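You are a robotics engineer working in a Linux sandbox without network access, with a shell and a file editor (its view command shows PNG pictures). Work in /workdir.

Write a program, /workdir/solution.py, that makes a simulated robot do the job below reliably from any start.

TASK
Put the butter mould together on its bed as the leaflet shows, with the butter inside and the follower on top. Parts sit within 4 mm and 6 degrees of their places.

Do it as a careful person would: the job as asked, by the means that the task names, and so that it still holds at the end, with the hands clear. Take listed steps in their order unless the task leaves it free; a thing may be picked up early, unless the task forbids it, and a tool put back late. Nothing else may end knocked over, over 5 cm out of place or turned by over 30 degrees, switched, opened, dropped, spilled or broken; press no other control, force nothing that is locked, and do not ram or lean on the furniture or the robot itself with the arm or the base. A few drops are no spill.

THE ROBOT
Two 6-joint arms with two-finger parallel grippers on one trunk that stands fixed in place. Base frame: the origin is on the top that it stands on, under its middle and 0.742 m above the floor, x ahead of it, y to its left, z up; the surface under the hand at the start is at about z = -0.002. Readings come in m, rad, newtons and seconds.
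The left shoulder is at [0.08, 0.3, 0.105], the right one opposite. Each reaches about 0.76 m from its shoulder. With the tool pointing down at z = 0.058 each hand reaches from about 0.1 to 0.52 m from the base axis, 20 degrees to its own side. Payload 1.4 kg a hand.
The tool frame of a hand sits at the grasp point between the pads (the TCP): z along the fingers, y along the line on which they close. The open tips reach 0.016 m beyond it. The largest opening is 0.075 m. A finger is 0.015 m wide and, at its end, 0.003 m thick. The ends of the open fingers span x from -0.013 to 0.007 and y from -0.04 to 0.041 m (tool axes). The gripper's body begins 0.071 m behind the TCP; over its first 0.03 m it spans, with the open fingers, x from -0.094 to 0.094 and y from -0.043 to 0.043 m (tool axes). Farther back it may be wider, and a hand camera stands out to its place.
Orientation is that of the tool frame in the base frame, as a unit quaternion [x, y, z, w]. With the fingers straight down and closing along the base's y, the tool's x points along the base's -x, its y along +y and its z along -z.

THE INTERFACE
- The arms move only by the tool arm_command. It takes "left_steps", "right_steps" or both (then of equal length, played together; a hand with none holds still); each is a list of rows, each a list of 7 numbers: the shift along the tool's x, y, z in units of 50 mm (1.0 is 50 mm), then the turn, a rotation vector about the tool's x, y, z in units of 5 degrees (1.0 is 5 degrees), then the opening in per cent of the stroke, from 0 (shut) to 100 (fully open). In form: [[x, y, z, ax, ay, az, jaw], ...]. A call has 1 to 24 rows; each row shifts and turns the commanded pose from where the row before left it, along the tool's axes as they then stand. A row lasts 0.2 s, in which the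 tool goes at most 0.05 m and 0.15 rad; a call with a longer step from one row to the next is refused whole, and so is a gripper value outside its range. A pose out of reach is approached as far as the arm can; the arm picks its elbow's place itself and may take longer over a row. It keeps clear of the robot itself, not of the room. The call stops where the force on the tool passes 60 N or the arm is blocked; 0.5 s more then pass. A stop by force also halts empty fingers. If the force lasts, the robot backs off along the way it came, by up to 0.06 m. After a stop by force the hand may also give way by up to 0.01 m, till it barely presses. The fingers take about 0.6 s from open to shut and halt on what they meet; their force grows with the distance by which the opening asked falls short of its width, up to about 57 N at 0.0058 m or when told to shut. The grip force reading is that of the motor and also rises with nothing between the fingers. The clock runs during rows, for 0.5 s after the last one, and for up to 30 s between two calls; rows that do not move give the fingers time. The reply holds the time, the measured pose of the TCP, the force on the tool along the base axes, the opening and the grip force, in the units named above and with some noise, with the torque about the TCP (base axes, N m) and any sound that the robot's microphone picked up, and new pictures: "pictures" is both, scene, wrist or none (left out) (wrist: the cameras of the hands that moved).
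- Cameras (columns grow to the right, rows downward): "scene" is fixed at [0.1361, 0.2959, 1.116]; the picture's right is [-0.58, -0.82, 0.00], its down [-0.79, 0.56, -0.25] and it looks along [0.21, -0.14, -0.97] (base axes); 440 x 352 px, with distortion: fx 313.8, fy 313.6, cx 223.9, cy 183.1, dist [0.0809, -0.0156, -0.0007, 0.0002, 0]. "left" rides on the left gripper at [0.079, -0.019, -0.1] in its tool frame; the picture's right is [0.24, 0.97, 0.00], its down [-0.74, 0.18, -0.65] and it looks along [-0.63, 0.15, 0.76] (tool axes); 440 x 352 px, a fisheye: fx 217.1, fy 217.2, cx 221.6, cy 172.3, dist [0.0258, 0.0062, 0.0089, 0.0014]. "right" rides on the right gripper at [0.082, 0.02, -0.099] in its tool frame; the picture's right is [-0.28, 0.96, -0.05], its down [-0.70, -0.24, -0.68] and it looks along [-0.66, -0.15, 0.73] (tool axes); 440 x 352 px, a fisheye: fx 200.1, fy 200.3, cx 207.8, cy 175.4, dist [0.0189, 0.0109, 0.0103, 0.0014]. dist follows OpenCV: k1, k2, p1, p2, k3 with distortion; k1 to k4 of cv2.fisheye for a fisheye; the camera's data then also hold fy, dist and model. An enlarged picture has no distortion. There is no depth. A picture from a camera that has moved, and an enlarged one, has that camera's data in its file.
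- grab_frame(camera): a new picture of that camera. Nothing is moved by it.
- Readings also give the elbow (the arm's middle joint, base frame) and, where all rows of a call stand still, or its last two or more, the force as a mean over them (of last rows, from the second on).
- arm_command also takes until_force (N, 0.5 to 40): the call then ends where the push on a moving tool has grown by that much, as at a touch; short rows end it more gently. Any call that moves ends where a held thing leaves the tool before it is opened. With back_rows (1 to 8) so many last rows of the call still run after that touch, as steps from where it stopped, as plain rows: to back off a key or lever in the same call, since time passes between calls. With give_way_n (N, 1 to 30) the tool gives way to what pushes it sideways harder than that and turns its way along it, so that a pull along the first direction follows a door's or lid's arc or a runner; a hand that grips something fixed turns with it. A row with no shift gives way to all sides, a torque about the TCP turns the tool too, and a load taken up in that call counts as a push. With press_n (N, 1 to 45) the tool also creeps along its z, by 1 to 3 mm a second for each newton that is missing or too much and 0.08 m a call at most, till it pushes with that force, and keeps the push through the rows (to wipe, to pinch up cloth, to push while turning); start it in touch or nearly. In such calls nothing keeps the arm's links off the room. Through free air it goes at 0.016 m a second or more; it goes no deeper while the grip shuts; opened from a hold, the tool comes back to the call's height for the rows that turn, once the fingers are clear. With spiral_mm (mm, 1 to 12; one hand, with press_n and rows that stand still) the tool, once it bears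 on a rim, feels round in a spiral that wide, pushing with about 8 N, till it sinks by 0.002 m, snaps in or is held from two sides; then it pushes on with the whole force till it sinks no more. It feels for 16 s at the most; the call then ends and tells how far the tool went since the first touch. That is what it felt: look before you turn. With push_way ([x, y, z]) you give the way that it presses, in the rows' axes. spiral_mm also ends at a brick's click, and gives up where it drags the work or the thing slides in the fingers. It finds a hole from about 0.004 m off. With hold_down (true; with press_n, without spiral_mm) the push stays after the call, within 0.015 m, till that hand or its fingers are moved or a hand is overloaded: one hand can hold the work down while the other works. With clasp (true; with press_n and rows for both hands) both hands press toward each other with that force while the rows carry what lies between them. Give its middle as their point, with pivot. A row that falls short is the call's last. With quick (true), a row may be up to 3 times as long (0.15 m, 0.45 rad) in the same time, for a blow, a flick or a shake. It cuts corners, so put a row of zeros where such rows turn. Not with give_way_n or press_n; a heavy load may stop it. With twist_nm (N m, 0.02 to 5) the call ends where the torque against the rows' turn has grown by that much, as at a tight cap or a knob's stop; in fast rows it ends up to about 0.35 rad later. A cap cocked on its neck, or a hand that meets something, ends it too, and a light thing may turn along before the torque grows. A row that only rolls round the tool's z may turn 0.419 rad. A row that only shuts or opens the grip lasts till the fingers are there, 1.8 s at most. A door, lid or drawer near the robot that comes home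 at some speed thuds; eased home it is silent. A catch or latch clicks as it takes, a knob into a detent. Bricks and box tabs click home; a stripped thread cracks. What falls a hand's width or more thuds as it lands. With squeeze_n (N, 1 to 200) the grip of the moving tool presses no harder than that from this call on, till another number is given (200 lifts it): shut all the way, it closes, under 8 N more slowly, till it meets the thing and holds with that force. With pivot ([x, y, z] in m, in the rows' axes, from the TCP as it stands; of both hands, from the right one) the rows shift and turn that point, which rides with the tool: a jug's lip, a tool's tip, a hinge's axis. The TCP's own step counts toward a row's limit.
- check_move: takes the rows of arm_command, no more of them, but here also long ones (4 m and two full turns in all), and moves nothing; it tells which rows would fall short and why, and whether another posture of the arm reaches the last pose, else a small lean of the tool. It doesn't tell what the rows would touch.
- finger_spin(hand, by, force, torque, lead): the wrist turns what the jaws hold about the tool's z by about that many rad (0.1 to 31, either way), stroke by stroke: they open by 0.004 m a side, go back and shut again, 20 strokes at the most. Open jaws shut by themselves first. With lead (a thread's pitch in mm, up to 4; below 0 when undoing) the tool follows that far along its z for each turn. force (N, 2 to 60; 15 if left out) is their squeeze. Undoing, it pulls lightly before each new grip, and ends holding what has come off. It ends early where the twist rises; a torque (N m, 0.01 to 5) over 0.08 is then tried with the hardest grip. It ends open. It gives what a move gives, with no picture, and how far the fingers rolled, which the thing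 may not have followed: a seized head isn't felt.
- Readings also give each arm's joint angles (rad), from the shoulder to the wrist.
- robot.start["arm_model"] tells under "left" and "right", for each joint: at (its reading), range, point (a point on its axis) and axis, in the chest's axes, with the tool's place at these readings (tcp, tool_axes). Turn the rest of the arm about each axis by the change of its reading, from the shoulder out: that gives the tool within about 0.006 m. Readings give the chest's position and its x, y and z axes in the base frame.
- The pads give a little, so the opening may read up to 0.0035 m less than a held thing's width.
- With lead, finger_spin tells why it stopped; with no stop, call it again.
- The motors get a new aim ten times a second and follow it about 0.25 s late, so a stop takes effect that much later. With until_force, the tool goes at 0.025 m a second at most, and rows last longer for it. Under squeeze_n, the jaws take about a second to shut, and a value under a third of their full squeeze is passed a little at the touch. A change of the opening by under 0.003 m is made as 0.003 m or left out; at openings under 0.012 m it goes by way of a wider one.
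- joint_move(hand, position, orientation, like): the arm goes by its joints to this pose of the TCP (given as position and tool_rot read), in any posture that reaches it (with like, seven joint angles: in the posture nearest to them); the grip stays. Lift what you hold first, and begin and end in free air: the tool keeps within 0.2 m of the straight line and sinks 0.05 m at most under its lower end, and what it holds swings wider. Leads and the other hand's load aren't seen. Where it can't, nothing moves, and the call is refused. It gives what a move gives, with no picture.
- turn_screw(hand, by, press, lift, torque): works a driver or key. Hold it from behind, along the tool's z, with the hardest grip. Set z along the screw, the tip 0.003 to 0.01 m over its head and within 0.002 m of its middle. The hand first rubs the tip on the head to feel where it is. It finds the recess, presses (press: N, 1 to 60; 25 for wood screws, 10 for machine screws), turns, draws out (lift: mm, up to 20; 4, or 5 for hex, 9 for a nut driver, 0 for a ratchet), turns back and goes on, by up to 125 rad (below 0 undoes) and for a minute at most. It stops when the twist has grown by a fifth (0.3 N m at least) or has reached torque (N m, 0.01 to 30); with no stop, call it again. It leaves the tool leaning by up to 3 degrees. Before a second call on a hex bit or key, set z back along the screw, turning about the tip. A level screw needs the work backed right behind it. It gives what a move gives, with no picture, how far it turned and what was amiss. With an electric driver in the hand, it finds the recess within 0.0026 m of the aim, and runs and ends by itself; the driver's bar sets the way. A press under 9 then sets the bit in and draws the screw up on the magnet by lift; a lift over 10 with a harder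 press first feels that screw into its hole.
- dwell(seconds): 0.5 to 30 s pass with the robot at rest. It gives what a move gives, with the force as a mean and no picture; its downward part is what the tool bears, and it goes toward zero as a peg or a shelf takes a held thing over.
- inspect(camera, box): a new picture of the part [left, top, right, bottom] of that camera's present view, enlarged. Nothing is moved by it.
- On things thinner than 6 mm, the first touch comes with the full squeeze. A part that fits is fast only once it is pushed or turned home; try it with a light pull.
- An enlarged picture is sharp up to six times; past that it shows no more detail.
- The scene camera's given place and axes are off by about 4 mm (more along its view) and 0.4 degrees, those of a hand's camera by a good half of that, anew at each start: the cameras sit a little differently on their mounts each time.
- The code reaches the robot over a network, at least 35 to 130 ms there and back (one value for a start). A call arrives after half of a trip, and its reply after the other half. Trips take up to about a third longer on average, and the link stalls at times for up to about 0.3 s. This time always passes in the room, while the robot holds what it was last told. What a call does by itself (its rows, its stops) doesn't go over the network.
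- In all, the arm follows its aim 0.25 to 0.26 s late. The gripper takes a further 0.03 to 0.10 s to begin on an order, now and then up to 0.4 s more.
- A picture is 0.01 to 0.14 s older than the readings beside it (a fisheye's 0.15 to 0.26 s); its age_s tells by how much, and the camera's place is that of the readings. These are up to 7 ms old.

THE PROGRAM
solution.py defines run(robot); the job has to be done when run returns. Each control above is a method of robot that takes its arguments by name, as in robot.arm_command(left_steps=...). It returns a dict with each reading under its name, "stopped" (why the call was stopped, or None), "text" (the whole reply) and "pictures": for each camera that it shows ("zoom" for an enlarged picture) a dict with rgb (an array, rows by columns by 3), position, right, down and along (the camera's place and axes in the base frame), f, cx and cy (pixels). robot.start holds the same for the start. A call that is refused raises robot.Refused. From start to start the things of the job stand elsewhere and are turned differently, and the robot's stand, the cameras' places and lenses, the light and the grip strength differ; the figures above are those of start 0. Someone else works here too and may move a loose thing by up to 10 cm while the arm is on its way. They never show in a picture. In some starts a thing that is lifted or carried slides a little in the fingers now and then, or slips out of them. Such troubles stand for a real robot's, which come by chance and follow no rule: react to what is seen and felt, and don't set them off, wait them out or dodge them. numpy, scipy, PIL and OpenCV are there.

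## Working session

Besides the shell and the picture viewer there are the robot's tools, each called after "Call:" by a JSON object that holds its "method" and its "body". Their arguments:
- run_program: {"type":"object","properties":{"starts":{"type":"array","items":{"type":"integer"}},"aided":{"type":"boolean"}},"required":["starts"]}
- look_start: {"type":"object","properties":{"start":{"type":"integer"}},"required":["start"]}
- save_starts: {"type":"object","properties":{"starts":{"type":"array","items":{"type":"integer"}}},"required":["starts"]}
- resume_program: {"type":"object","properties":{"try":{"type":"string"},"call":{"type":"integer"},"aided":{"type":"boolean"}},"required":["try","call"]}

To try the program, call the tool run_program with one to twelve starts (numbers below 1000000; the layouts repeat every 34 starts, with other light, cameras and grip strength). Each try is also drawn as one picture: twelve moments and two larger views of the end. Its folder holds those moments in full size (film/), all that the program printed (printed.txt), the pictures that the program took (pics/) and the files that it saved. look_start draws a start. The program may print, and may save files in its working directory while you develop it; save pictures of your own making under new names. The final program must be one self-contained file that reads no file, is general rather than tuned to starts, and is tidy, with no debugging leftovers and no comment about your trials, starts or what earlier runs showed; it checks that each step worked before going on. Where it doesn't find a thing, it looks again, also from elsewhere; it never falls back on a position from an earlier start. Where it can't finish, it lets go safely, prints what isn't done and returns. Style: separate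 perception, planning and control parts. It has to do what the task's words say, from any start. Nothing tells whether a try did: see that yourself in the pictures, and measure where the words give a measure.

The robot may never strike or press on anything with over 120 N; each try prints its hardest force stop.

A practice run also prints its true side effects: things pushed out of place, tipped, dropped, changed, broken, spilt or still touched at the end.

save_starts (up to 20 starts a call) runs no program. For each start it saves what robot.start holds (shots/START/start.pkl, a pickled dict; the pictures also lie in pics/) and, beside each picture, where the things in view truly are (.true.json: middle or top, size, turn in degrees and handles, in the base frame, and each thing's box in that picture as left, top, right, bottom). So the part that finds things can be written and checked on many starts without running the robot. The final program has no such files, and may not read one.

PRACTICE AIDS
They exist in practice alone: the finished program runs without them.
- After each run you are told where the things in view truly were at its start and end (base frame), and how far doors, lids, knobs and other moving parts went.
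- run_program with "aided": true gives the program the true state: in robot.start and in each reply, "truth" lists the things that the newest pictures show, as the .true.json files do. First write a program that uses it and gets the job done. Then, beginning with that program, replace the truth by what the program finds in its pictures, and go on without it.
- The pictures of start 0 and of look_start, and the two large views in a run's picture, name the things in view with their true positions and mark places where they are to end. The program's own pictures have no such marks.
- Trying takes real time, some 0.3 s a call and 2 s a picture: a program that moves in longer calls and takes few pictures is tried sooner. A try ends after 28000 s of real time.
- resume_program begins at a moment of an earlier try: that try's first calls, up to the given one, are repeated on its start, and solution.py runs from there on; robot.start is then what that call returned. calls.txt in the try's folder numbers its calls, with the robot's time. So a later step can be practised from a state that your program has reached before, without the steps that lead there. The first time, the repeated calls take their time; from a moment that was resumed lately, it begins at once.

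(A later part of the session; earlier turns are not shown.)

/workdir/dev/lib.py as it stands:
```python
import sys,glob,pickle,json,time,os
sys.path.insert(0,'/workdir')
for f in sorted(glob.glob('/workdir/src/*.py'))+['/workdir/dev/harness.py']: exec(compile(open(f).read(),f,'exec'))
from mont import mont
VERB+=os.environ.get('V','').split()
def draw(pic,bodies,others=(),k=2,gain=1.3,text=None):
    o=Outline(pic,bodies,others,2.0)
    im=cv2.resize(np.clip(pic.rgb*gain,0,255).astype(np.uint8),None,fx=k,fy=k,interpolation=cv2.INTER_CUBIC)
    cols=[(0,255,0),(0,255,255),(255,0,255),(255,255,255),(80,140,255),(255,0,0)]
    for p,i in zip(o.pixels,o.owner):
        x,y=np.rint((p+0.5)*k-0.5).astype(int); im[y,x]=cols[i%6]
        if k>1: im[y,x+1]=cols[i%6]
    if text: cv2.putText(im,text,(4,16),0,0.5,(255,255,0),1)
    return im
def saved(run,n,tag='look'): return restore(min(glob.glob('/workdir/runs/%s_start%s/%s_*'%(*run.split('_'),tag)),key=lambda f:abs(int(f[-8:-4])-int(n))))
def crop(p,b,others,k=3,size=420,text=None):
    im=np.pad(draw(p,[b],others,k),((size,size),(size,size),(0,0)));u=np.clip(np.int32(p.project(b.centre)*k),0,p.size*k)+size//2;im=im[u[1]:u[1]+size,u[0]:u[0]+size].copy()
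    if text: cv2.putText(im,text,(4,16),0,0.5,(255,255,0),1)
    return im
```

```bash
cd /workdir && cat src/f_scene.py | sed -n 150,588p
```

```text
    def measure_mount(self, name):
        """Finds a hand camera's true place from where it sees its own fingers."""
        stance, figure = self.limbs[name].stance, self.limbs[name].figure
        fingers = [Body("finger", shape, shift(y=sign * stance.opening / 2), stance)
                   for sign, shape in figure.fingers.items()]
        picture = self.close_up(name, np.concatenate([apply(finger.world, finger.shape.corners) for finger in fingers]))
        picture.robot = []
        fit = Fit([picture], fingers, [], {stance.camera: spread((1.5, 1.5, 3), 0.12)}).search().refine()
        if fit.support()[0] < 0.35:
            fit.undo()
        figure.mount = stance.camera.local


def level_doubt(body, shifts, turns):
    """The covariance of a body's pose from deviations of its middle along and about the world's axes."""
    into = carry(inverse(body.world) @ shift(*body.centre))
    return into @ spread(shifts, turns) @ into.T


def area(centre, radius, level):
    """A grid of points on and above a round patch of the table."""
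    steps = np.linspace(-radius, radius, 27)
    return np.array([(centre[0] + x, centre[1] + y, level + z)
                     for x in steps for y in steps for z in (0, 0.06) if np.hypot(x, y) <= radius])


class Scene:
    """Where everything is. The world frame is the base frame, pinned to the bolted-down bed."""

    WORK_MIDDLE, WORK_RADIUS = np.array([0.33, 0.0]), 0.62
    CELL = 0.01
    LOOSE = ("butter", "follower", "block", "bar", "bar", "pin", "pin")

    def __init__(self, cameras):
        self.cameras, self.level = cameras, -0.004
        self.kit, self.bed, self.holder, self.bodies = Kit(1.0), None, None, []
        self.cells = np.stack(np.meshgrid(np.arange(-10, 90), np.arange(-70, 70)), -1) * self.CELL
        self.bare = np.zeros(self.cells.shape[:2], np.float32)
        self.interest = np.zeros(self.bare.shape)       # how likely it is that something missing lies there
        self.region = np.zeros(self.bare.shape)         # the same before any look
        self.lost, self.facings, self.random = [], {}, np.random.default_rng(0)

    def of_kind(self, kind):
        return [body for body in self.bodies if body.kind == kind]

    def top_view(self, picture, centre=WORK_MIDDLE, radius=WORK_RADIUS):
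        return TopView(picture, self.level, np.maximum(centre[:2] - radius, (-0.12, -1)), centre[:2] + radius)

    def is_bare(self, points):
        """Tells for each point whether a camera has seen the bare table under it."""
        return sample(self.bare, (points[..., :2] - self.cells[0, 0]) / self.CELL) > 0.6

    def sight_bed(self, picture):
        """The pose, as seen in one picture, of a bed of standard size."""
        bed, best = self.kit.body("bed"), (0.3, None, None)
        for _, guess in self.top_view(picture).guesses([bed], [], 4):
            for degrees in (0, 180):
                bed.local = guess @ self.kit.at(degrees=degrees)
                sight = np.append(apply(inverse(bed.local), picture.eye), (0, 0, 0)) * 0.045
                fit = Fit([picture], [bed], [], {bed: spread(6, (2, 2, 4)) + np.outer(sight, sight)})
                support, count = fit.search(1000).search().refine().support()
                if count > 150 and support > best[0]:
                    best = support, bed.local, fit.covariance(bed)
        return best

    def find_bed(self, pictures):
        """Finds the bed's place and the kit's size, and by the bed the cameras' true places."""
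        sights = [(picture, *self.sight_bed(picture)) for picture in pictures]
        sights = sorted([sight for sight in sights if sight[2] is not None], key=lambda sight: -sight[1])
        if not sights:
            return False
        first = sights[0][2]
        sights = [sight for sight in sights if norm(twist_between(first, sight[2]) * (5, 5, 0, 5, 5, 5)) < 1]

        def placed(values):
            return shift(*values[:2], values[2] + 22 * MM * values[4]) @ turn(z=values[3])

        def scaled(picture, seen, scale):
            return pose(seen[:3, :3], picture.eye + scale * (seen[:3, 3] - picture.eye))

        def misfit(values):
            out = [(values[2] - self.level) / 0.005, (values[4] - 1) / 0.05]
            for picture, _, seen, doubt in sights:
                mover = picture.mover
                into = carry(inverse(seen) @ mover.world)
                root = np.linalg.cholesky(into @ mover.doubt @ into.T + 4 * doubt)
                out += list(np.linalg.solve(root, twist_between(placed(values), scaled(picture, seen, values[4]))))
            return out

        values = optimize.least_squares(misfit, [*first[:2, 3], self.level, heading(first), 1.0],
                                        loss="soft_l1", f_scale=2).x
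        self.level, self.kit = values[2], Kit(values[4])
        self.bed = self.kit.body("bed", placed(values))
        self.bodies.append(self.bed)
        away = (self.cells - values[:2]) @ self.bed.local[:2, :2] - (0, 0.04)
        self.interest, self.region = (np.exp(-((away / size) ** 4).sum(-1)) for size in ((0.48, 0.3), (0.55, 0.36)))
        self.region *= self.region > 0.15
        for picture, _, seen, _ in sights:
            self.register(picture, self.bed.local @ inverse(scaled(picture, seen, values[4])) @ picture.mover.local)
        return True

    def aim(self, picture, marks, guess=None):
        """A camera's place as known things show it, and the doubt of its expected place: more if that is far off."""
        mover, options = picture.mover, []
        guess = mover.local if guess is None else guess
        if isinstance(mover, Stance):
            mover.expect()
        for doubt in (mover.doubt, 3 * mover.doubt + spread(4, 0.5)) if marks else ():
            fit = Fit([picture], marks, self.bodies, {mover: 2 * doubt})
            mover.local = guess
            support = fit.resume().search(1200).search().refine().support()[0]
            options.append((support if options else max(support + 0.05, 0.33), mover.local, doubt))
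            anchored = self.bed in marks and fit.support(self.bed)[1] > 60
            fit.undo()
            if not anchored:
                break
        debug("aim", *[(option[0], md(twist_between(mover.local, option[1]))) for option in options if option[0] >= options[0][0]])
        return max(options, key=lambda option: option[0], default=(0, mover.local, mover.doubt))[1:]

    def register(self, picture, guess=None):
        """Corrects a camera's place by the things whose places are known."""
        mover, (guess, doubt) = picture.mover, self.aim(picture, self.marks(), guess)
        fit = Fit([picture], self.marks(), self.bodies, {mover: doubt})
        mover.local = guess
        support, count = fit.resume().refine().support()
        if support < 0.25 or count < 60:
            fit.undo()
            return False
        self.trust(fit, mover)
        return True

    def marks(self):
        return [body for body in self.bodies if body.kind != "leaflet" and not isinstance(body.parent, Stance)]

    @staticmethod
    def trust(fit, mover):
        mover.doubt = fit.covariance(mover)
        if isinstance(mover, Stance):
            index = fit.frames.index(mover)
            mover.limb.calibration.learn(mover, fit.first[index], fit.priors[index])

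    def find_holder(self, pictures):
        holder = self.kit.body("holder")
        boards = [self.kit.body(kind, where, holder) for kind, where in self.kit.in_holder()]
        views = (self.top_view(picture, self.bed.centre, 0.55) for picture in pictures)
        guesses = [(*guess, [view.picture])
                   for view in views for guess in view.guesses([holder] + boards, self.bodies, 8)]
        if self.weigh([holder] + boards, [guess[1:] for guess in guesses if guess[0] > 0.3], pictures):
            self.holder = holder
            for board in boards:
                board.attach(None)
                board.doubt = spread((2, 1.5, 1), (1, 0.5, 1))

    def find_leaflet(self, pictures):
        """Breeds places, headings and sizes of the card till it is white inside and not white around."""
        across, along = np.array([-40, -14, -5, 5, 14, 40, 110]), np.linspace(-0.9, 0.9, 7)
        spots = [(sign * (210 - d), 153 + 153 * t, d) for sign in (-1, 1) for d in across for t in along]
        spots += [(210 * t, 153 + sign * (153 - d), d) for sign in (-1, 1) for d in across for t in along]
        x, up, inside = np.array(spots).T
        points = np.column_stack([x, np.where(up > 0, 0.5, 1) * up, 0.866 * np.maximum(up, 0)]) * MM
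        maps = []
        for picture in pictures:
            small = picture.reduced(3)
            coarse = np.stack(np.meshgrid(*(np.arange(1.5, n, 4) for n in small.size)), -1)
            free = cast(small.robot + self.bodies, small.eye, small.rays(coarse.reshape(-1, 2)))[2] < 0
            free = cv2.resize(np.float32(free).reshape(coarse.shape[:2]), tuple(small.size)) * small.valid
            white = (tint(small.rgb) - picture.table) @ (1, -0.8, 0)
            white = np.tanh(4 * white / np.clip(np.percentile(white, 98), 0.25, 0.7) - 2)
            maps.append((small, np.float32(white * free)))

        def scores(guesses):
            turned = np.einsum("nij,pj->npi", axis_turns(2, guesses[:, 2]), points) * guesses[:, 3, None, None]
            placed = turned + np.column_stack([guesses[:, :2], np.full(len(guesses), self.level)])[:, None]
            whites = sum(sample(white, small.project(placed)) for small, white in maps)
            return whites @ np.where(inside > 0, 1, -0.7) / len(points) - 3 * (guesses[:, 3] - 1) ** 2

        random = np.random.default_rng(0)
        middle = np.array([*self.bed.centre[:2], heading(self.bed.local), 1.0])
        guesses = middle + random.uniform(-1, 1, (4000, 4)) * (0.75, 0.75, 0.7, 0.07)
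        for width in np.geomspace(1.2, 0.05, 20):
            guesses = guesses[np.argsort(-in_batches(scores, 250, guesses))[:30]]
            steps = random.normal(size=(450, 4)) * (0.04, 0.04, 0.15, 0.04) * width
            guesses = np.vstack([guesses, np.repeat(guesses, 15, 0) + steps])
        x, y, angle, scale = guesses[0]
        debug("found", "leaflet", scores(guesses[:1]), scale)
        if scores(guesses[:1])[0] > 0.15:
            self.bodies.append(leaflet(scale, shift(x, y, self.level) @ turn(z=angle)))

    def evidence(self, picture, group, doubt):
        """Fits a group to one picture and tells how much speaks for it there, or against it if below zero."""
        support, count = Fit([picture], group, self.bodies, {group[0]: doubt}).search().refine().support()
        colour, share, _ = colour_match(picture, group[0], self.bodies + group[1:])
        debug("ev", support, count, colour, share)
        return (support + colour - 0.8 - 2 * max(0.27 - support, 0)) * min(count / 60, 1) * share

    def weigh(self, group, guesses, pictures):
        """Tries poses of group[0], on which the others ride, and adds them to the scene if one is borne out.

        Each guess comes with the pictures to which it is fitted first.
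        """
        body, best, tried = group[0], (0.1, None, None), []
        tilt = dict(holder=1, pin=8).get(body.kind, 4)
        for guess, sources in guesses:
            body.local = guess
            doubt = level_doubt(body, (5, 5, tilt / 2), (tilt, tilt, 7))
            support, count = Fit(sources, group, self.bodies, {body: doubt}).search().refine().support()
            where, worth = body.local, 0
            if support < 0.15 or any(norm(twist_between(old, where) * (20, 20, 20, 1, 1, 1)) < 0.05 for old in tried):
                continue
            tried.append(where)
            for picture in pictures:
                worth += max(self.evidence(picture, group, doubt / len(sources)), -0.3)
                body.local = where
            strayed = [norm((old.centre - body.centre)[:2]) for old in self.lost if old.kind == body.kind]
            if strayed:      # it is likely to be near by, and perhaps on other things, where colour tells little
                worth += 6 * min(support - 0.29, 0.14) * min(count / 400, 1) - 0.6 * min(min(strayed) / 0.4, 1) ** 2
            elif body.kind in self.LOOSE:
                worth -= 8 * self.buried(body)
            if body.kind == "follower" and lean(where) > 150 * DEG:      # its knob hardly shows against its plate
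                worth /= 2
            debug("seek", body.kind, support, count, worth, body.centre / MM)
            if worth > 0.1 and worth + support > best[0]:
                best = worth + support, where, doubt
        if best[1] is None:
            return False
        debug("found", body.kind, best[0])
        body.local, body.doubt = best[1], best[2] / 2
        self.bodies += group
        return True

    def seek(self, kind, clues):
        """Looks all over for one thing, and most of all round the place where one like it was lost."""
        body, random = self.kit.body(kind), self.random
        before = [old for old in self.lost if old.kind == kind]
        cells = random.choice(self.cells.reshape(-1, 2), 100000, p=(self.region / self.region.sum()).ravel())
        places = np.vstack([old.centre[:2] + random.normal(size=(8000, 2)) * 0.055 for old in before[-1:]] + [cells])
        places += random.uniform(-0.005, 0.005, places.shape)
        relief, rests = Relief(self.marks() + self.cameras.stand[:3], self.level), self.kit.rests(kind, bool(before))
        for clue in clues:
            clue.tune(body.shape, clue.lens.eye[2] - self.level - 0.05)
        found = dragnet(body.shape, rests[:1] * 2 + rests, clues, relief,
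                        places[bool(before) | (relief.under(places) < self.level + MM)], random)
        debug("net", kind, *["%.2f" % score + fmt(apply(where, body.shape.centre) / MM) for score, where in found[:4]])
        guesses = [where for score, where in found if score > max(0.5 * found[0][0], 0.25)]
        if before:
            known = [old.local for old in before] + [self.bed.local @ seat for seat in self.kit.seats().get(kind, [])]
            guesses += [where for where in known
                        if all(norm(apply(where, body.shape.centre) - other.centre) > 0.01 for other in self.bodies)]
        pictures = [clue.picture for clue in clues]
        if self.weigh([body], [(guess, pictures) for guess in guesses], pictures) and before:
            self.lost.remove(min(before, key=lambda old: norm(old.centre - body.centre)))

    def lose(self, body):
        """Forgets where a thing is; it will be sought first round its last place."""
        debug("LOST", body.kind, body.world)
        self.bodies.remove(body)
        self.lost.append(body)
        self.interest += 5 * np.exp(-(norm(self.cells - body.centre[:2]) / 0.14) ** 2)

    def blind_spots(self):
        """Points of the table on which something missing may lie, and weights that tell how likely that is."""
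        points = np.pad(self.cells.reshape(-1, 2), ((0, 0), (0, 1)), constant_values=self.level + 0.008)
        weights = self.interest * (gaps_between(self.bodies + self.cameras.stand, points) > 0).reshape(self.bare.shape)
        weights = (weights ** 2 / (ndimage.uniform_filter(weights, 9) + 1e-9)).ravel()
        chosen, counts = np.unique(np.searchsorted(np.cumsum(weights), np.arange(0.5, 200) / 200 * weights.sum()),
                                   return_counts=True)
        return points[chosen], counts.astype(float)

    def note(self, picture, bare):
        """Keeps track of where the table has been seen, and how closely."""
        points = np.pad(self.cells, ((0, 0), (0, 0), (0, 1)), constant_values=self.level + 0.008)
        rays = points - picture.eye
        hidden = cast(self.bodies + picture.robot, picture.eye, rays.reshape(-1, 3))[0].reshape(bare.shape) > 1
        closeness = np.minimum(0.3 / norm(rays), 1) ** 2 * picture.shows(picture.project(points))
        self.interest *= 1 - np.maximum(0.7 * bare ** 3, np.where(hidden, 0.25, 0.8) * closeness)
        self.bare = np.maximum(self.bare, bare)

    def missing(self):
        found = [body.kind for body in self.bodies]
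        wanted = ("bed", "holder", "leaflet") + ("side", "side", "end", "end") * bool(self.holder) + self.LOOSE
        return [kind for i, kind in enumerate(wanted) if wanted[:i + 1].count(kind) > found.count(kind)]

    def survey(self, pictures):
        """Looks in the pictures for all that has not been found yet."""
        if not self.bed and not self.find_bed(pictures):
            return
        placed = [picture for picture in pictures if self.register(picture)]
        if not self.holder:
            self.find_holder(placed)
            placed = [picture for picture in pictures if picture in placed or self.register(picture)]
        placed = [picture for picture in pictures if picture in placed or np.trace(picture.mover.doubt) < 1e-3]
        bare = {picture: self.top_view(picture, self.bed.centre, 0.55).bare(self.cells) for picture in placed}
        if "leaflet" in self.missing() and placed:
            self.find_leaflet(placed)
        sought = [kind for kind in self.missing() if kind in Kit.MASSES and placed]
        falls = self.lost[-1:] * bool(placed)
        clues = [Clues(picture, self.bodies) for picture in placed if sought]
        for kind in sought:
            self.seek(kind, clues)
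        for fallen in falls:
            self.muster(fallen.centre, placed)
        for picture in placed:
            self.note(picture, bare[picture])

    def muster(self, place, pictures):
        """Checks on the loose things round a place where something has fallen."""
        for mark in [mark for mark in self.marks()
                     if norm((mark.centre - place)[:2]) < 0.25 < 2 * norm(mark.centre - self.bed.centre)]:
            fit = Fit(pictures, [mark], self.bodies, {mark: level_doubt(mark, 1.5, 1)}).refine()
            support, count = fit.support()
            fit.undo()
            debug("muster", mark.kind, support, count)
            if (support < 0.27 and count > 150 and not self.follow(mark, pictures)
                    and support < 0.14 and mark is not self.holder):
                self.lose(mark)

    def balance(self, picture):
        """Finds the table's tint in a picture."""
        pixels = np.stack(np.meshgrid(*(np.linspace(0, n, 30) for n in picture.size)), -1).reshape(-1, 2)
        pixels = pixels[picture.shows(pixels)]
        near = norm(picture.on_level(pixels, self.level) - self.bed.centre) < 0.55
        pixels = pixels[near & (cast(self.bodies + picture.robot, picture.eye, picture.rays(pixels))[2] < 0)]
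        picture.table = TopView.commonest(tint(picture.colours(pixels)))
        return picture

    def locate(self, body, limb, doubt, site=None):
        """Measures a thing, lying or held, against the hand and a site; False if it is not about there."""
        if body.kind == "butter":
            body.shape = (self.kit.pinched_butter if body.parent and abs(body.local[1, 1]) > 0.7
                          else self.kit.shapes["butter"])
        points = body.shape.corners + np.sign(body.shape.corners - body.shape.centre) * 6 * MM
        points = np.concatenate([apply(where, points) for where in (body.world, site) if where is not None])
        pictures = [self.balance(self.cameras.whole(limb.hand))] + self.cameras.close_ups(points)
        debug_save("look", (self, body, limb, doubt, pictures), self.kit)
        found = self.measure(body, limb, doubt, pictures)
        if self.reconsider(body, pictures):
            found = self.measure(body, limb, level_doubt(body, 2, 2), pictures)
        joined = any(gaps_between([body], end.centre[None])[0] < 0.04 for end in self.of_kind("end"))
        if found and body.kind == "side" and site is None and not joined:
            self.face(body, pictures)
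        return found

    def measure(self, body, limb, doubt, pictures):
        stance, wide, held = limb.stance, pictures[0], body is limb.held
        marks = sorted([mark for mark in self.marks() if mark is not body],
                       key=lambda mark: norm(mark.centre - body.centre) - mark.shape.radius)
        marks = [mark for mark in marks if wide.shows(wide.project(apply(mark.world, mark.shape.corners))).any()][:7]
        sighted, prior = self.aim(wide, marks + [body] * (not held))
        free = {picture.mover: picture.mover.doubt + spread(0.3, 0.02) for picture in pictures}
        free.update({mark: mark.doubt for mark in marks if mark is not self.bed})
        free.update({stance: prior, body: doubt})
        fit = Fit(pictures, [body] + marks, self.bodies, free)
        stance.local = sighted
        Fit(pictures, [body], self.bodies, {body: doubt}).search(800).search()
        fit.resume().refine((3.0, 2.0, 1.0))
        strays = [mark for mark in marks
                  if mark is not self.bed and fit.support(mark)[0] < 0.24 and fit.support(mark)[1] > 50]
        debug("marks", *["%s:%.2f/%d" % (m.kind[:3], *fit.support(m)) for m in marks])
        if strays:
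            fit.bodies = [other for other in fit.bodies if other not in strays]
            fit.refine((3.0, 1.0))
        support, count = fit.support(body)
        colour, share, tints = colour_match(wide, body, [other for other in self.bodies if other is not body])
        debug("look", body.kind, "held" * held, len(pictures), support, count, colour, share, "all", fit.support()[0], "body", md(twist_between(fit.first[fit.frames.index(body)], body.local)), "hand", md(twist_between(fit.first[fit.frames.index(stance)], stance.local)))
        if count < 25 or support + 0.5 * share * min(colour - 0.2, 0) < 0.23 or not held and self.buried(body) > 0.5:
            fit.undo()
            return False
        if support > 0.33 and share > 0.6:
            body.shape.hue.learn(tints)
        for frame, first in zip(fit.frames, fit.first):
            if frame is stance or frame is body.parent:
                self.trust(fit, frame)
            elif frame is body or frame in fit.bodies and fit.support(frame)[1] > 80:
                frame.doubt, frame.misses = fit.covariance(frame) + level_doubt(frame, 0.4, 0.2), 0
            else:
                frame.local = first
        for mark in strays:
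            self.follow(mark, pictures)
        return True

    def buried(self, body):
        """The share of a thing that seems to lie inside the table or other things."""
        points = apply(body.world, dots(body.shape, 0.006))
        inside = gaps_between([mark for mark in self.marks() if mark is not body], points) < -3 * MM
        return np.mean(inside | (points[:, 2] < self.level - 6 * MM))

    def follow(self, mark, pictures):
        """Finds a thing again that has shifted a little, or else counts it as missed."""
        if self.reconsider(mark, pictures):
            return True
        doubt = level_doubt(mark, (8, 8, 1), (1, 1, 6)) + spread(0, (10 * (mark.kind in ("side", "end")), 0, 0))
        fit = Fit(pictures, [mark], self.bodies, {mark: doubt}).search(800).search().refine()
        support, count = fit.support()
        debug("follow", mark.kind, support, count, md(twist_between(fit.first[0], mark.local)))
        if support > 0.38 and count > 80:
            mark.doubt, mark.misses = level_doubt(mark, 2, 1), 0
        else:
            fit.undo()
            mark.misses += 1
        return mark.misses == 0

    def reconsider(self, body, pictures):
        """Tries the poses for which a thing is easily mistaken; True if one of them fits better.

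        A bar that slides along its mortises looks much the same, and so does a pin that swings about its head.
        """
        first, fits = body.local, []
        if body.kind == "bar" and not body.parent and body.centre[2] > self.bed.local[2, 3] + 0.02:
            rivals, spreads = [first @ shift(x * MM) for x in range(-40, 41, 5) if x], (1.5, 0.7)
        elif body.kind == "pin" and not body.parent and lean(first) > 30 * DEG:
            flat, spreads = self.kit.rests("pin")[0][:3, :3], (4, (4, 4, 12))
            rivals = [pose(swing @ flat, first[:3, 3]) for swing in axis_turns(2, np.arange(0, 360, 30) * DEG)]
        else:
            return False
        for where in [first] + rivals:
            body.local = where
            fit = Fit(pictures, [body], self.bodies, {body: level_doubt(body, *spreads)})
            support, count = fit.search().refine().support()
            fits.append((support * (count > 80), body.local) if fits
                        else (max(support + 0.05 * (body.kind == "bar"), 0.35), first))
            if fits[0][0] > 0.5:
                break
        body.local = max(fits, key=lambda option: option[0])[1]
        debug("reconsider", body.kind, [fit[0] for fit in fits], body.local is not first)
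        return body.local is not first

    def face(self, side, pictures):
        """Gathers evidence of which way round a long side is; only its housings and mortises tell."""
        first, options, fits = side.local, [], []
        for flip in self.kit.flips("side"):
            side.local = first @ flip
            support, count = Fit(pictures, [side], self.bodies, {side: level_doubt(side, 1, 0.5)}).refine().support()
            options.append(side.local if options else first)
            fits.append((support, count))
        supports, counts = np.transpose(fits)
        votes = (0.7 * self.facings.get(side, np.array([20.0, 0, 0, 0]))
                 + (supports - 0.2) * counts * (supports.max() > 0.35))
        debug("face", votes)
        side.local, self.facings[side] = options[votes.argmax()], votes[np.arange(4) ^ votes.argmax()]
```

```bash
cd /workdir && cat src/c_kit.py; sed -n 245,305p src/h_route.py
```

```text
class Kit:
    """The mould's parts at one scale, and where they belong on the bed and in the holder.

    The bed's frame has its origin in the middle of the mould's floor, x along the grooves and
    y toward the pin holes. A part's origin is in the middle of its underside; a bar's lies under
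    its head, with x toward the tip, and a pin's in its head, with z away from the tip.
    """

    MASSES = dict(side=0.14, end=0.03, bar=0.03, pin=0.05, butter=0.22, follower=0.08, block=0.08)

    def __init__(self, scale):
        self.scale, self.mm = scale, scale * MM
        spacings = dict(bed=2, holder=3, side=1.5, end=1.5, bar=1, pin=0.7, butter=2, follower=1.5, block=2)
        self.shapes = {kind: getattr(self, kind)(Shape(scale, spacing)) for kind, spacing in spacings.items()}
        self.pinched_butter = self.butter(Shape(scale, 2), 50.7)
        self.pinched_butter.hue = self.shapes["butter"].hue

    def at(self, x=0.0, y=0.0, z=0.0, degrees=0.0):
        return shift(x * self.mm, y * self.mm, z * self.mm) @ turn(z=degrees * DEG)

    def body(self, kind, local=None, parent=None):
        return Body(kind, self.shapes[kind], local, parent)

    @staticmethod
    def bed(shape):
        plate = [about(0, 269.6), (-75, 80), (-22, 0)]
        shape.box(plate, WALNUT, [[about(0, 211.6), about(y, 17.2), (-8, 1)] for y in (-37, 37)])
        bolts = list(itertools.product((-122, 122), (-60, 65)))
        for x, y in bolts:
            shape.solid([(x + 5.6 * np.sin(a), y + 5.6 * np.cos(a), z)
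                         for a in np.arange(6) * np.pi / 3 for z in (0, 4)], WHITE)
        for x in (-82, 82):
            shape.hole(x, 55, 0, 5.25)
        return shape.finish(plate, *[[about(x, 12), about(y, 12), (0, 4)] for x, y in bolts])

    @staticmethod
    def holder(shape):
        plate = [about(0, 236), about(0, 156), (0, 18)]
        shape.box(plate, TEAK)
        return shape.finish(plate)

    @staticmethod
    def side(shape):
        board = [about(0, 210), about(0, 16), (0, 66)]
        mortises = [[about(x, 19.8), (-9, 9), (29.6, 44)] for x in (-82, 82)]
        dados = [[about(x, 13.4), (2, 9), (-1, 67)] for x in (-58, 58)]
        shape.box(board, MAPLE, mortises + dados)
        return shape.finish(board)

    @staticmethod
    def end(shape):
        board = [about(0, 68.4), about(0, 12), (0, 58)]
        shape.rounded_box(board, 1.3, MAPLE)
        return shape.finish(board)

    @staticmethod
    def bar(shape):
        head, shaft = [about(0, 24), about(0, 26), (0, 24)], [(12, 121), about(0, 17.9), (0, 12)]
        shape.rounded_box(head, 2.0, TEAK)
        shape.solid(list(itertools.product(*shaft)) + list(itertools.product([127], about(0, 12.4), (2.4, 9.6))), TEAK)
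        shape.hole(113, 0, 12, 4.1)
        return shape.finish(head, [(12, 127), about(0, 18), (0, 12)])

    @staticmethod
    def pin(shape):
        shape.turned([(-8, 9), (6, 9), (8, 7)], BRASS, rings=[0, 1, 2])
        shape.turned([(-52, 2), (-46, 3.5), (-8, 3.5)], BRASS, rings=[0])
        return shape.finish([about(0, 17), about(0, 17), (-8, 8)], [about(0, 7), about(0, 7), (-52, -8)])

    @staticmethod
    def butter(shape, width=53):
        pat = [about(0, 98), about(0, width), (0, 46)]
        shape.rounded_box(pat, 5.0, BUTTER)
        return shape.finish(pat)

    @staticmethod
    def follower(shape):
        plate = [about(0, 100.8), about(0, 55.8), (0, 18)]
        shape.rounded_box(plate, 2.0, BEECH)
        shape.turned([(18, 10.5), (41, 10.5)], BEECH)
        shape.turned([(41, 13), (43, 15), (51, 15), (53, 13)], BEECH, rings=[1, 2])
        return shape.finish(plate, [about(0, 28), about(0, 28), (18, 53)])

    @staticmethod
    def block(shape):
        block = [about(0, 90), about(0, 44), about(0, 32)]
        shape.box(block, TEAK)
        return shape.finish(block)

    def in_holder(self):
        return [("side", self.at(0, 6, 5)), ("side", self.at(0, 56, 5)),
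                ("end", self.at(-55, -56, 5)), ("end", self.at(55, -56, 5))]

    def seats(self):
        """Where the parts belong on the bed, in the leaflet's order."""
        return dict(side=[self.at(0, -37, -8), self.at(0, 37, -8, 180)],
                    end=[self.at(x, 0, 0, 90) for x in (-58, 58)],
                    bar=[self.at(x, -57.5, 21.6, 90) for x in (-82, 82)],
                    pin=[self.at(x, 55.3, 41.6) for x in (-82, 82)],
                    butter=[self.at()], follower=[self.at(z=46)])

    def flips(self, kind):
        """The four half turns, none included, that leave a part's bounding box as it is."""
        middle = shift(*self.shapes[kind].centre)
        return middle @ np.array([turn(*np.pi * axis) for axis in np.eye(4, 3)[::-1]]) @ inverse(middle)

    def symmetries(self, kind):
        if kind == "pin":
            return np.array([turn(z=k * np.pi / 12) for k in range(24)])
        return self.flips(kind)[:dict(side=1, bar=1, block=1, follower=2).get(kind, 4)]

    def lying(self, kind, x=0.0, y=0.0):
        """A thing turned by so many degrees about its x axis and then the y axis, resting on a level top."""
        turned, shape = turn(y=y * DEG) @ turn(x=x * DEG), self.shapes[kind]
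        return shift(*-apply(turned, shape.centre)[:2], -apply(turned, shape.corners)[:, 2].min()) @ turned

    def rests(self, kind, fallen=False):
        """The ways in which a thing is laid out, the usual one first, and those in which it may land."""
        laid = dict(pin=[(0, -82.5), (180, 0), (0, -110), (0, -62)],
                    block=[(0, 0), (90, 0), (0, 90)]).get(kind, [(0, 0)])
        landed = dict(side=[(90, 0), (-90, 0)], end=[(90, 0), (0, 90)], bar=[(90, 2), (-90, 2), (180, 6)],
                      butter=[(90, 0), (0, 90)], follower=[(90, 0), (111, 0), (180, 0)]).get(kind, [])
        return [self.lying(kind, *degrees) for degrees in laid + landed * fallen]


def leaflet(scale, foot):
    """A card that leans back, toward the y of its foot's pose, with the room for its prop behind it."""
    shape = Shape(scale, 6)
    shape.box([about(0, 420), (0, 2), (0, 306)], WHITE)
    return Body("leaflet", shape.finish([about(0, 424), (0, 110), (0, 308)]), foot @ turn(x=-30 * DEG))


def robot_shape(*boxes, guards=()):
    """Guards are boxes that hide nothing from a camera, but that hands and parts have to keep out of."""
    shape = Shape()
    for spans in boxes:
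        shape.box(spans, ROBOT, edges=False)
    return shape.finish(*boxes, *guards)


class Figure:
    """The bulk of one arm: solids that hide things from a camera, and balls that keep it off them."""

    FINGER = np.array([(16, -3, 7, 3), (-15, -29, 10, 7.5), (-37, -49, 12, 17), (-48, -66, 13, 22),
                       (-54, -90, 13, 24), (-71, -92, 13, 24)], float)     # z, least x, most x, thickness
    FINGER_EDGES = np.array([
        [(-1.4, -0.05, 15.8), (-5, -0.3, 13), (-16.1, -0.35, 0), (-33.9, 0.8, -20), (-48.9, 1.8, -37)],
        [(6.2, 0.3, 15.9), (8.5, 2.0, 12), (7.7, 4.55, 0), (8.3, 7.1, -15), (8.1, 13.8, -30)]])
    PALM = robot_shape([(-100, 12), (-45, 45), (-92, -62)], [(-75, -13), (-31, 31), (-200, -92)])
    LINKS = [robot_shape([(-33, 33), (-38, 38), (-35, 295)]),
             robot_shape([(-92, -28), (-32, 32), (0, 280)], [(-92, 38), (-48, 48), (-38, 75)]),
             robot_shape([(-92, 36), (-38, 38), (-112, 35)])]
    CAMERA = robot_shape([(-16, 16), (-16, 16), (-20, 14)])

    def __init__(self, hand, mount):
        self.kin, self.mount = Kinematics(hand), mount
        self.fingers = {sign: self.finger(sign) for sign in (-1, 1)}
        self.gloves = {sign: self.glove(sign) for sign in (-1, 1)}
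        self.stalk = Shape()
        ends = np.array([(-20, 0, -120), mount[:3, 3] / MM - (0, 0, 5)])
        self.stalk.solid([end + (0, y, z) for end in ends for y in (-7, 7) for z in (-7, 7)], ROBOT, False)
        self.stalk.finish()

    @classmethod
    def finger(cls, sign):
        """The part of a finger by whose outline its own camera finds its place."""
        shape, edges = Shape(1.0, 1.0), cls.FINGER_EDGES * (1, sign, 1)
        shape.line(*edges[:, 0])
        for i in range(edges.shape[1] - 1):
            inner, outer = edges[:, i:i + 2]
            shape.solid([*inner, *outer, *(outer * (1, 0.1, 1))], ROBOT, False)
            shape.line(*inner)
            shape.line(*outer)
        return shape.finish()

    @classmethod
    def glove(cls, sign):
        shape = Shape()
        for upper, lower in zip(cls.FINGER, cls.FINGER[1:]):
            shape.solid([(x, sign * y, z + 0.5) for z, x0, x1, thick in (upper, lower)
                         for x in (x0 - 1, x1) for y in (-0.4, thick + 0.5)], ROBOT, False)
        return shape.finish()

    def link_poses(self, q):
        q = np.asarray(q, float)
        points = self.kin.chain(q)[0]
        out = np.zeros(q.shape[:-1] + (3, 4, 4))
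        out[..., :3, :3] = axis_turns(2, q[..., :1]) @ axis_turns(1, np.cumsum(q[..., 1:4], -1))
        out[..., :3, 3], out[..., 3, 3] = points[..., [0, 1, 3], :], 1
        return out

    def hand_balls(self, opening):
        """Centres (tool frame) and radii of balls that cover the hand, with some room to spare."""
        balls = []
        for z in (14.5, 10, 4, -4, -14, -26, -38, -50, -62):
            x0, x1, thick = (np.interp(-z, -self.FINGER[:, 0], self.FINGER[:, i]) for i in (1, 2, 3))
            r = thick / 2
            for x in np.linspace(x0 + r, x1 - r, int((x1 - x0) / max(thick, 9)) + 1):
                balls += [(x, sign * (opening / MM / 2 + r), z, r + (15 - z) * 0.07) for sign in (-1, 1)]
        balls += [(x, y, -80, 22) for x in (-84, -44, -4) for y in (-29, 0, 29)]
        balls += [(-50, 0, -112, 45), (-44, 0, -140, 40), (-44, 0, -170, 45)]
        camera = self.mount[:3, 3] / MM
        balls += [(*camera, 25), (*(0.65 * camera + (-7, 0, -45)), 14), (*(0.35 * camera + (-13, 0, -80)), 14)]
        return np.array(balls) * MM

    def arm_balls(self, q):
        """Centres (world) and radii of balls that cover upper arm, forearm and wrist."""
        local = np.array([(0, 0, 70, 45), (0, 0, 135, 42), (0, 0, 200, 42), (1, 0, 0, 58), (1, -55, 40, 55),
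                          (1, -60, 110, 42), (1, -60, 175, 42), (2, 0, -74, 50), (2, -55, -55, 48), (2, -60, 0, 50)])
        poses = self.link_poses(q)[..., local[:, 0], :3, :]
        centres = poses[..., 3] + (poses[..., 0] * local[:, 1:2] + poses[..., 2] * local[:, 2:3]) * MM
        return centres, local[:, 3] * MM


def robot_stand():
    """The arms' feet and the mast between them."""
    foot = robot_shape([(-44, 44), (-107, 107), (-20, -3)],
                       *[[(-x, x), (-y, y), (0, 75)] for x, y in ((37, 20), (30, 30), (20, 37))],
                       *[[(-x, x + 12), (-y, y), (72, 138)] for x, y in ((40, 28), (30, 40), (18, 48))],
                       guards=[[(-36, 36), (-100, 100), (-10, 53)]])
    mast = robot_shape(*[[(-x, x), (-y, y), (-10, 70)] for x, y in ((50, 18), (38, 38), (18, 50))],
                       [(-40, 28), (-28, 28), (0, 130)])
    pole = robot_shape([(-22, 22), (-22, 22), (0, 750)])
    return [Body("robot", foot, shift(*Kinematics(hand).foot)) for hand in HANDS] + [
        Body("robot", mast), Body("robot", pole, shift(z=0.08) @ turn(y=-16 * DEG))]
                taken, put = (self.turns[costs[arm, :, grip].argmin()] for costs in (first, checked[i]))
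                spot = Spot(spots[i].track @ put @ inverse(taken))
                debug("route", self.part.kind, cost, len(spots), len(checked), [(*divmod(g, len(self.grips)), i) for g, i in route])
                return Leg(self.part, self.limbs[arm], taken @ self.grips[grip], self.widths[grip], spot, cost)
            for i in {i for _, i in route} - set(checked):
                checked[i] = self.costs(spots[i].track, True)
                table[i] = checked[i].min(1).ravel() + spots[i].cost + self.obstruction(spots[i])
        return None

    def obstruction(self, spot):
        """A cost for loose things in the part's own way."""
        points = np.concatenate([apply(where, dots(self.part.shape, 0.015)) for where in spot.track])
        return 3 * shortfall(gaps_between(self.loose, points).min(), 0.005)

    def cheapest(self, holding, table, goals):
        """The cheapest chain of (arm and grip, spot) that ends on one of the first spots, and its cost."""
        chains, best = [[] for _ in holding], ([], np.inf)
        for _ in range(4):
            totals = holding + table
            holds, arrivals = totals.argmin(1), totals.min(1)
            goal = arrivals[:goals].argmin()
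            if arrivals[goal] < best[1]:
                best = chains[holds[goal]] + [(holds[goal], goal)], arrivals[goal]
            if len(table) == goals:
                break
            onward = arrivals[goals:, None] + table[goals:] + np.tile(self.grip_costs, 2) + self.LEG_COST
            chains = [chains[holds[i]] + [(holds[i], i)] for i in onward.argmin(0) + goals]
            holding = onward.min(0)
        return best


class Relay:
    """Plans how an overturned part is picked up and passed to the other hand, which takes it from its top."""

    COST = 5.0

    def __init__(self, scene, part, figure, whim):
        self.scene, self.part, self.figure = scene, part, figure
        self.giver, self.taker = (Router(scene, part, grips(scene.kit, part.kind, figure, need), whim)
                                  for need in (2, 1))
        self.takes = (self.taker.turns[:, None] @ self.taker.grips).reshape(-1, 4, 4)
        self.widths = np.tile(self.taker.widths, len(self.taker.turns))
        self.take_costs = self.taker.grip_costs + 1.5 * slants(scene.kit, part.kind, self.taker.grips) ** 4
        self.take_costs[np.abs(self.taker.grips[:, 2, 1]) > 0.01] = np.inf

    @staticmethod
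    def crowding(apart, radii, others):
        """A cost from the distances between two sets of balls; the larger they are, the more room they need."""
        gap = (apart - 1.35 * (radii[:, None] + others)).min((-2, -1))
        return np.where(gap > 0.002, 3 * shortfall(gap, 0.02), np.inf)

    def pair_costs(self, grip):
        """For one grip of the giving hand, the cost of having the other hand at each of its own."""
        mine, costs = self.figure.hand_balls(self.giver.widths[grip] + 0.008), np.zeros(len(self.takes))
        for width in np.unique(self.widths):
            balls, takes = self.figure.hand_balls(min(width + 0.016, WIDEST)), self.takes[self.widths == width]
            centres = balls[:, :3] @ takes[:, :3, :3].swapaxes(1, 2) + takes[:, None, :3, 3]
            apart = cdist(centres.reshape(-1, 3), apply(self.giver.grips[grip], mine[:, :3]))
            costs[self.widths == width] = self.crowding(apart.reshape(len(takes), len(balls), -1),
                                                        balls[:, 3], mine[:, 3])
        return costs
```

```bash
cd /workdir && cat dev/r668.py; ls runs/083_start668 | head -20; ls runs/083_start668/pics | wc -l; sed -n 785,812p runs/083_start668/calls.txt | cut -c1-260
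```

```text
exec(open('/workdir/dev/lib.py').read())
VERB+='aim marks look follow WEED'.split()
job=saved('085_668',912,'ck');S=job.scene;C=S.cameras;M=job.mould;L=C.limbs['left'];d='/workdir/runs/083_start668/pics/'
st=pickle.load(open('/workdir/shots/668/start.pkl','rb'));mount={h:inverse(l.reading(st))@Picture.placed(st['pictures'][h]) for h,l in C.limbs.items()}
def data(n):
    f=glob.glob(d+'%d_*.json'%n)[0];j=json.load(open(f));j['rgb']=cv2.imread(f[:-4]+'png')[...,::-1].copy();return j
def setup(n,opening):
    ds=[data(n+k) for k in range(4)];names=['left','scene','left','right']
    for h,j,o in (('left',ds[0],opening),('right',ds[3],.075)):
        T=Picture.placed(j)@inverse(mount[h]);C.limbs[h].update({h+'_position':T[:3,3],h+'_tool_rot':Rotation.from_matrix(T[:3,:3]).as_quat(),h+'_grip_width':o})
    ps=[Picture(j,C.frame(h),C.solids(h)) for j,h in zip(ds,names)];C.whole=lambda h:ps[0];C.close_ups=lambda p:ps[1:];return ps
b=S.of_kind('butter')[0];seat=M.seats('butter')[0];ims=[]
def state():
    print('   ',*['%s %.1f/%.1f m%d'%(p.kind[:3],*(lambda o:(norm(o[0])/MM,o[1]/DEG))(min((M.offset(p,s) for s in M.seats(p.kind)),key=lambda o:norm(o[0]))),p.misses) for p in S.bodies if M.seats(p.kind) and p.kind!='follower'])
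ps=setup(782,.0485);b.local=seat@S.kit.at(z=63);L.take(b)
for n,o in ((782,.0485),(796,.0485),(802,.0585),(807,.075),(813,.075)):
    if n==802: L.let_go();M.align(b,seat)
    ps=setup(n,o);print('==',n,S.locate(b,L,level_doubt(b,3,2),seat if n==782 else None));state()
    if n in (796,802,807): ims+=[cv2.resize(draw(p,[x for x in S.bodies if x.kind!='leaflet'],S.bodies,1),(440,352)) for p in (ps[0],ps[1],ps[3])]
mont(ims,3,'/tmp/a.png')
calls.txt
film
film.png
pics
printed.txt
solution.py
2348
785 890.6 s arm_command
786 891.6 s arm_command
787 893.4 s arm_command
788 894.4 s arm_command
789 895.2 s arm_command
790 897.6 s arm_command
791 898.8 s arm_command
792 904.8 s arm_command
793 906.0 s arm_command
794 906.1 s grab_frame
795 906.2 s inspect
796 906.3 s inspect
797 906.4 s inspect
798 918.0 s arm_command
799 920.7 s arm_command
800 920.8 s grab_frame
801 920.9 s inspect
802 921.0 s inspect
803 921.1 s inspect
804 929.4 s arm_command
805 931.1 s arm_command
806 931.2 s grab_frame
807 931.4 s inspect
808 931.5 s inspect
809 931.6 s inspect
810 933.5 s grab_frame
811 933.7 s inspect
812 933.8 s inspect
```

```bash
cd /workdir && cat mk.sh; cat dev/plan.py; ls dev; sed -n 1,150p src/f_scene.py
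```

```text
#!/bin/bash
cd /workdir; echo "${1:-{\}}" > cfg.json; (cat src/*.py dev/harness.py; echo "CFG=$(cat cfg.json)"; cat dev/main.py) > solution.py; python -c "import ast;ast.parse(open('solution.py').read())"
# plan.py kind RUN... : what advance() would do at the first LEG of that kind (or RUN:n)
exec(open('/workdir/dev/lib.py').read());import re
k=sys.argv[1];VERB+=['CLEAR','SHOVE']
for run in sys.argv[2:]:
    run,_,n=run.partition(':')
    n=n or next(l.split()[0] for l in open('runs/%s_start%s/log.txt'%tuple(run.split('_'))) if re.search('(LEG|SHOVE|CLEAR) '+k,l))
    job=saved(run,n,'ck');job.planner.whim=0;t=time.time()
    def fetch(leg): print(run,n,leg.part.kind,leg.limb.hand,'%.1f'%leg.cost,'w%.0f'%(leg.width*1000),'skew %.0f'%(np.arccos(np.abs(leg.grip[:3,1]).max())/DEG),fmt(leg.grip),fmt(leg.part.world),fmt(leg.spot.track[-1]),'%.0fs'%(time.time()-t))
    job.hands.fetch=job.hands.push=fetch
    try: job.advance(k)
    except Trouble as e: print(run,n,e)
a4.py
ba.py
barp.py
basic.py
bw.py
cal2.py
chk.py
det.py
det2.py
e1.py
e2.py
e3.py
e4.py
ed.py
endv.py
fall.py
fin.py
fin2.py
fingers.py
flake.py
fric.py
geo.py
gp.py
h_air.py
h_butter.py
h_chk.py
h_deep.py
h_drop.py
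h_fric.py
h_id.py
h_lift.py
h_map.py
h_pos.py
h_pre.py
h_sag.py
h_short.py
h_sq.py
h_time.py
h_two.py
h_var.py
h_var2.py
h_wedge.py
harness.py
hue.py
hull.py
lib.py
look.py
lostv.py
main.py
mem.py
mksv.py
mon.sh
pinb.py
pinfit.py
pins.py
plan.py
probe.py
pshapes.py
r668.py
rect.py
rel.py
replay.py
roll.py
seq.py
stat.py
stuck.py
sweep.py
sweep2.py
syn.py
tilt.py
top.py
tr.py
two.py
var.py
varplot.py
votes.py
wat.py
why.py
why2.py
wrap.py


class Stance(Frame):
    """The true tool pose of an arm at one reading, with the camera and the solids that ride on it."""

    def __init__(self, limb, read, opening):
        super().__init__()
        self.limb, self.read, self.opening, self.load = limb, read, opening, limb.load
        self.expect()
        figure = limb.figure
        self.camera = Frame(figure.mount, self)
        links = inverse(self.local) @ figure.link_poses(figure.kin.solve(self.local))
        self.solids = [Body("robot", shape, shift(y=sign * opening / 2), self) for sign, shape in figure.gloves.items()]
        self.solids += [Body("robot", shape, where, self)
                        for shape, where in zip([figure.PALM, *figure.LINKS], [None, *links])]
        self.bracket = [Body("robot", figure.CAMERA, None, self.camera), Body("robot", figure.stalk, None, self)]

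    def expect(self):
        """Goes back to the pose that is to be expected from what the other stances have shown."""
        self.limb.calibration.forget(self)
        error, self.doubt = self.limb.calibration.error(self.read, self.load)
        self.local = nudged(self.read, error)


class Limb:
    """What is known of one arm."""

    def __init__(self, hand, start):
        self.hand, self.held, self.load, self.width, self.stance = hand, None, 0.0, 0.0, None
        self.figure = Figure(hand, inverse(self.reading(start)) @ Picture.placed(start["pictures"][hand]))
        self.kin, self.calibration = self.figure.kin, Calibration(self.figure.kin)
        self.setbacks = []      # the postures in which steps have failed
        self.update(start)

    def reading(self, reply):
        return pose(Rotation.from_quat(reply[self.hand + "_tool_rot"]).as_matrix(), reply[self.hand + "_position"])

    def update(self, reply):
        read, opening, old = self.reading(reply), reply[self.hand + "_grip_width"], self.stance
        if (not old or abs(opening - old.opening) > MM
                or norm(twist_between(old.read, read) * (1, 1, 1, 0.07, 0.07, 0.07)) > 0.4 * MM):
            self.stance = Stance(self, read, opening)
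        if self.held:
            self.held.parent = self.stance

    @property
    def tool(self):
        return self.stance.local

    @property
    def posture(self):
        return self.kin.solve(self.tool)

    @property
    def cargo(self):
        """Points of the held part in the tool's frame."""
        return apply(self.held.local, dots(self.held.shape)) if self.held else None

    def take(self, part):
        part.attach(self.stance)
        self.held, self.load, self.width = part, Kit.MASSES[part.kind] * (part.shape.mm / MM) ** 3, self.stance.opening

    def still_holds(self):
        return self.stance.opening > max(0.35 * self.width, 2.5 * MM)

    def let_go(self):
        if self.held:
            self.held.attach(None)
        self.held, self.load = None, 0.0

    def reading_for(self, tool):
        """What the motors will read when the tool is truly at this pose."""
        read = tool
        for _ in range(3):
            read = tool @ inverse(nudged(np.eye(4), self.calibration.error(read, self.load)[0]))
        return read


class Cameras:
    """Takes pictures and gives each its place."""

    def __init__(self, robot, limbs):
        self.robot, self.limbs, self.stand = robot, limbs, robot_stand()
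        self.fixed = Frame(Picture.placed(robot.start["pictures"]["scene"]))
        self.fixed.doubt = spread((3, 3, 6), 0.35)
        self.lenses = {name: Picture(data, None) for name, data in robot.start["pictures"].items()}

    def frame(self, name):
        return self.fixed if name == "scene" else self.limbs[name].stance.camera

    def solids(self, name):
        return self.stand + [solid for limb in self.limbs.values()
                             for solid in limb.stance.solids + limb.stance.bracket * (limb.hand != name)]

    def lens(self, name):
        """A picture that serves to tell where things would show."""
        self.lenses[name].frame = self.frame(name)
        return self.lenses[name]

    def whole(self, name):
        return Picture(self.robot.grab_frame(camera=name)["pictures"][name], self.frame(name), self.solids(name))

    def part(self, name, low, high):
        size = self.lenses[name].size
        box = [int(v) for v in (*np.clip(low, 0, size - 30), *np.clip(high, 30, size))]
        try:
            return Picture(self.robot.inspect(camera=name, box=box)["pictures"]["zoom"],
                           self.frame(name), self.solids(name))
        except self.robot.Refused:
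            debug("REFUSED", name, box)
            return self.whole(name)

    def close_up(self, name, points):
        pixels = self.lens(name).project(points)
        middle, half = (pixels.min(0) + pixels.max(0)) / 2, np.clip(np.ptp(pixels, axis=0) / 2 + 8, 32, 110)
        return self.part(name, middle - half, middle + half)

    def close_ups(self, points):
        """A close-up from each camera that has some of the points in sight."""
        pictures = []
        for name in self.lenses:
            lens = self.lens(name)
            shown = lens.shows(lens.project(points))
            if (shown & (cast(self.solids(name), lens.eye, points - lens.eye)[0] < 1)).mean() > 0.15:
                pictures.append(self.close_up(name, points[shown]))
        return pictures

    def mosaic(self, name, points, zoom=3):
        """The whole view, enlarged, and pieced together from sharp parts where it shows the points."""
        data = self.robot.grab_frame(camera=name)["pictures"][name]
        lens, rgb = self.lens(name), cv2.resize(data["rgb"], None, fx=zoom, fy=zoom, interpolation=cv2.INTER_CUBIC)
        pixels = lens.project(points)
        pixels = np.vstack([pixels[lens.shows(pixels)], lens.middle])
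        low, high = np.maximum(pixels.min(0) - 8, 0), np.minimum(pixels.max(0) + 8, lens.size)
        counts = np.ceil((high - low) * zoom / lens.size).astype(int)
        for cell in np.ndindex(*counts):
            a, b = (np.rint(low + (high - low) * (np.array(cell) + k) / counts).astype(int) for k in (0, 1))
            if ((pixels >= a) & (pixels < b)).all(1).sum() < 4:
                continue
            tile = self.part(name, a - 3, b + 3)
            grid = np.stack(np.meshgrid(np.arange(a[0], b[0]), np.arange(a[1], b[1])), -1)
            source = cv2.resize(tile.project(lens.eye + lens.rays(grid)), None, fx=zoom, fy=zoom)
            blurred, sharp = rgb[a[1] * zoom:b[1] * zoom, a[0] * zoom:b[0] * zoom], sample(tile.rgb, source)
            good = tile.shows(source) & np.kron(lens.shows(grid), np.ones((zoom, zoom), bool))
            if good.any():
                blurred[good] = np.clip(sharp[good] * (blurred[good].mean(0) / (sharp[good].mean(0) + 0.01)), 0, 255)
        larger = {key: data[key] * zoom for key in ("f", "fy", "cx", "cy") if key in data}
        return Picture(dict(data, rgb=rgb, **larger), self.frame(name), self.solids(name))

    def measure_mount(self, name):
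```

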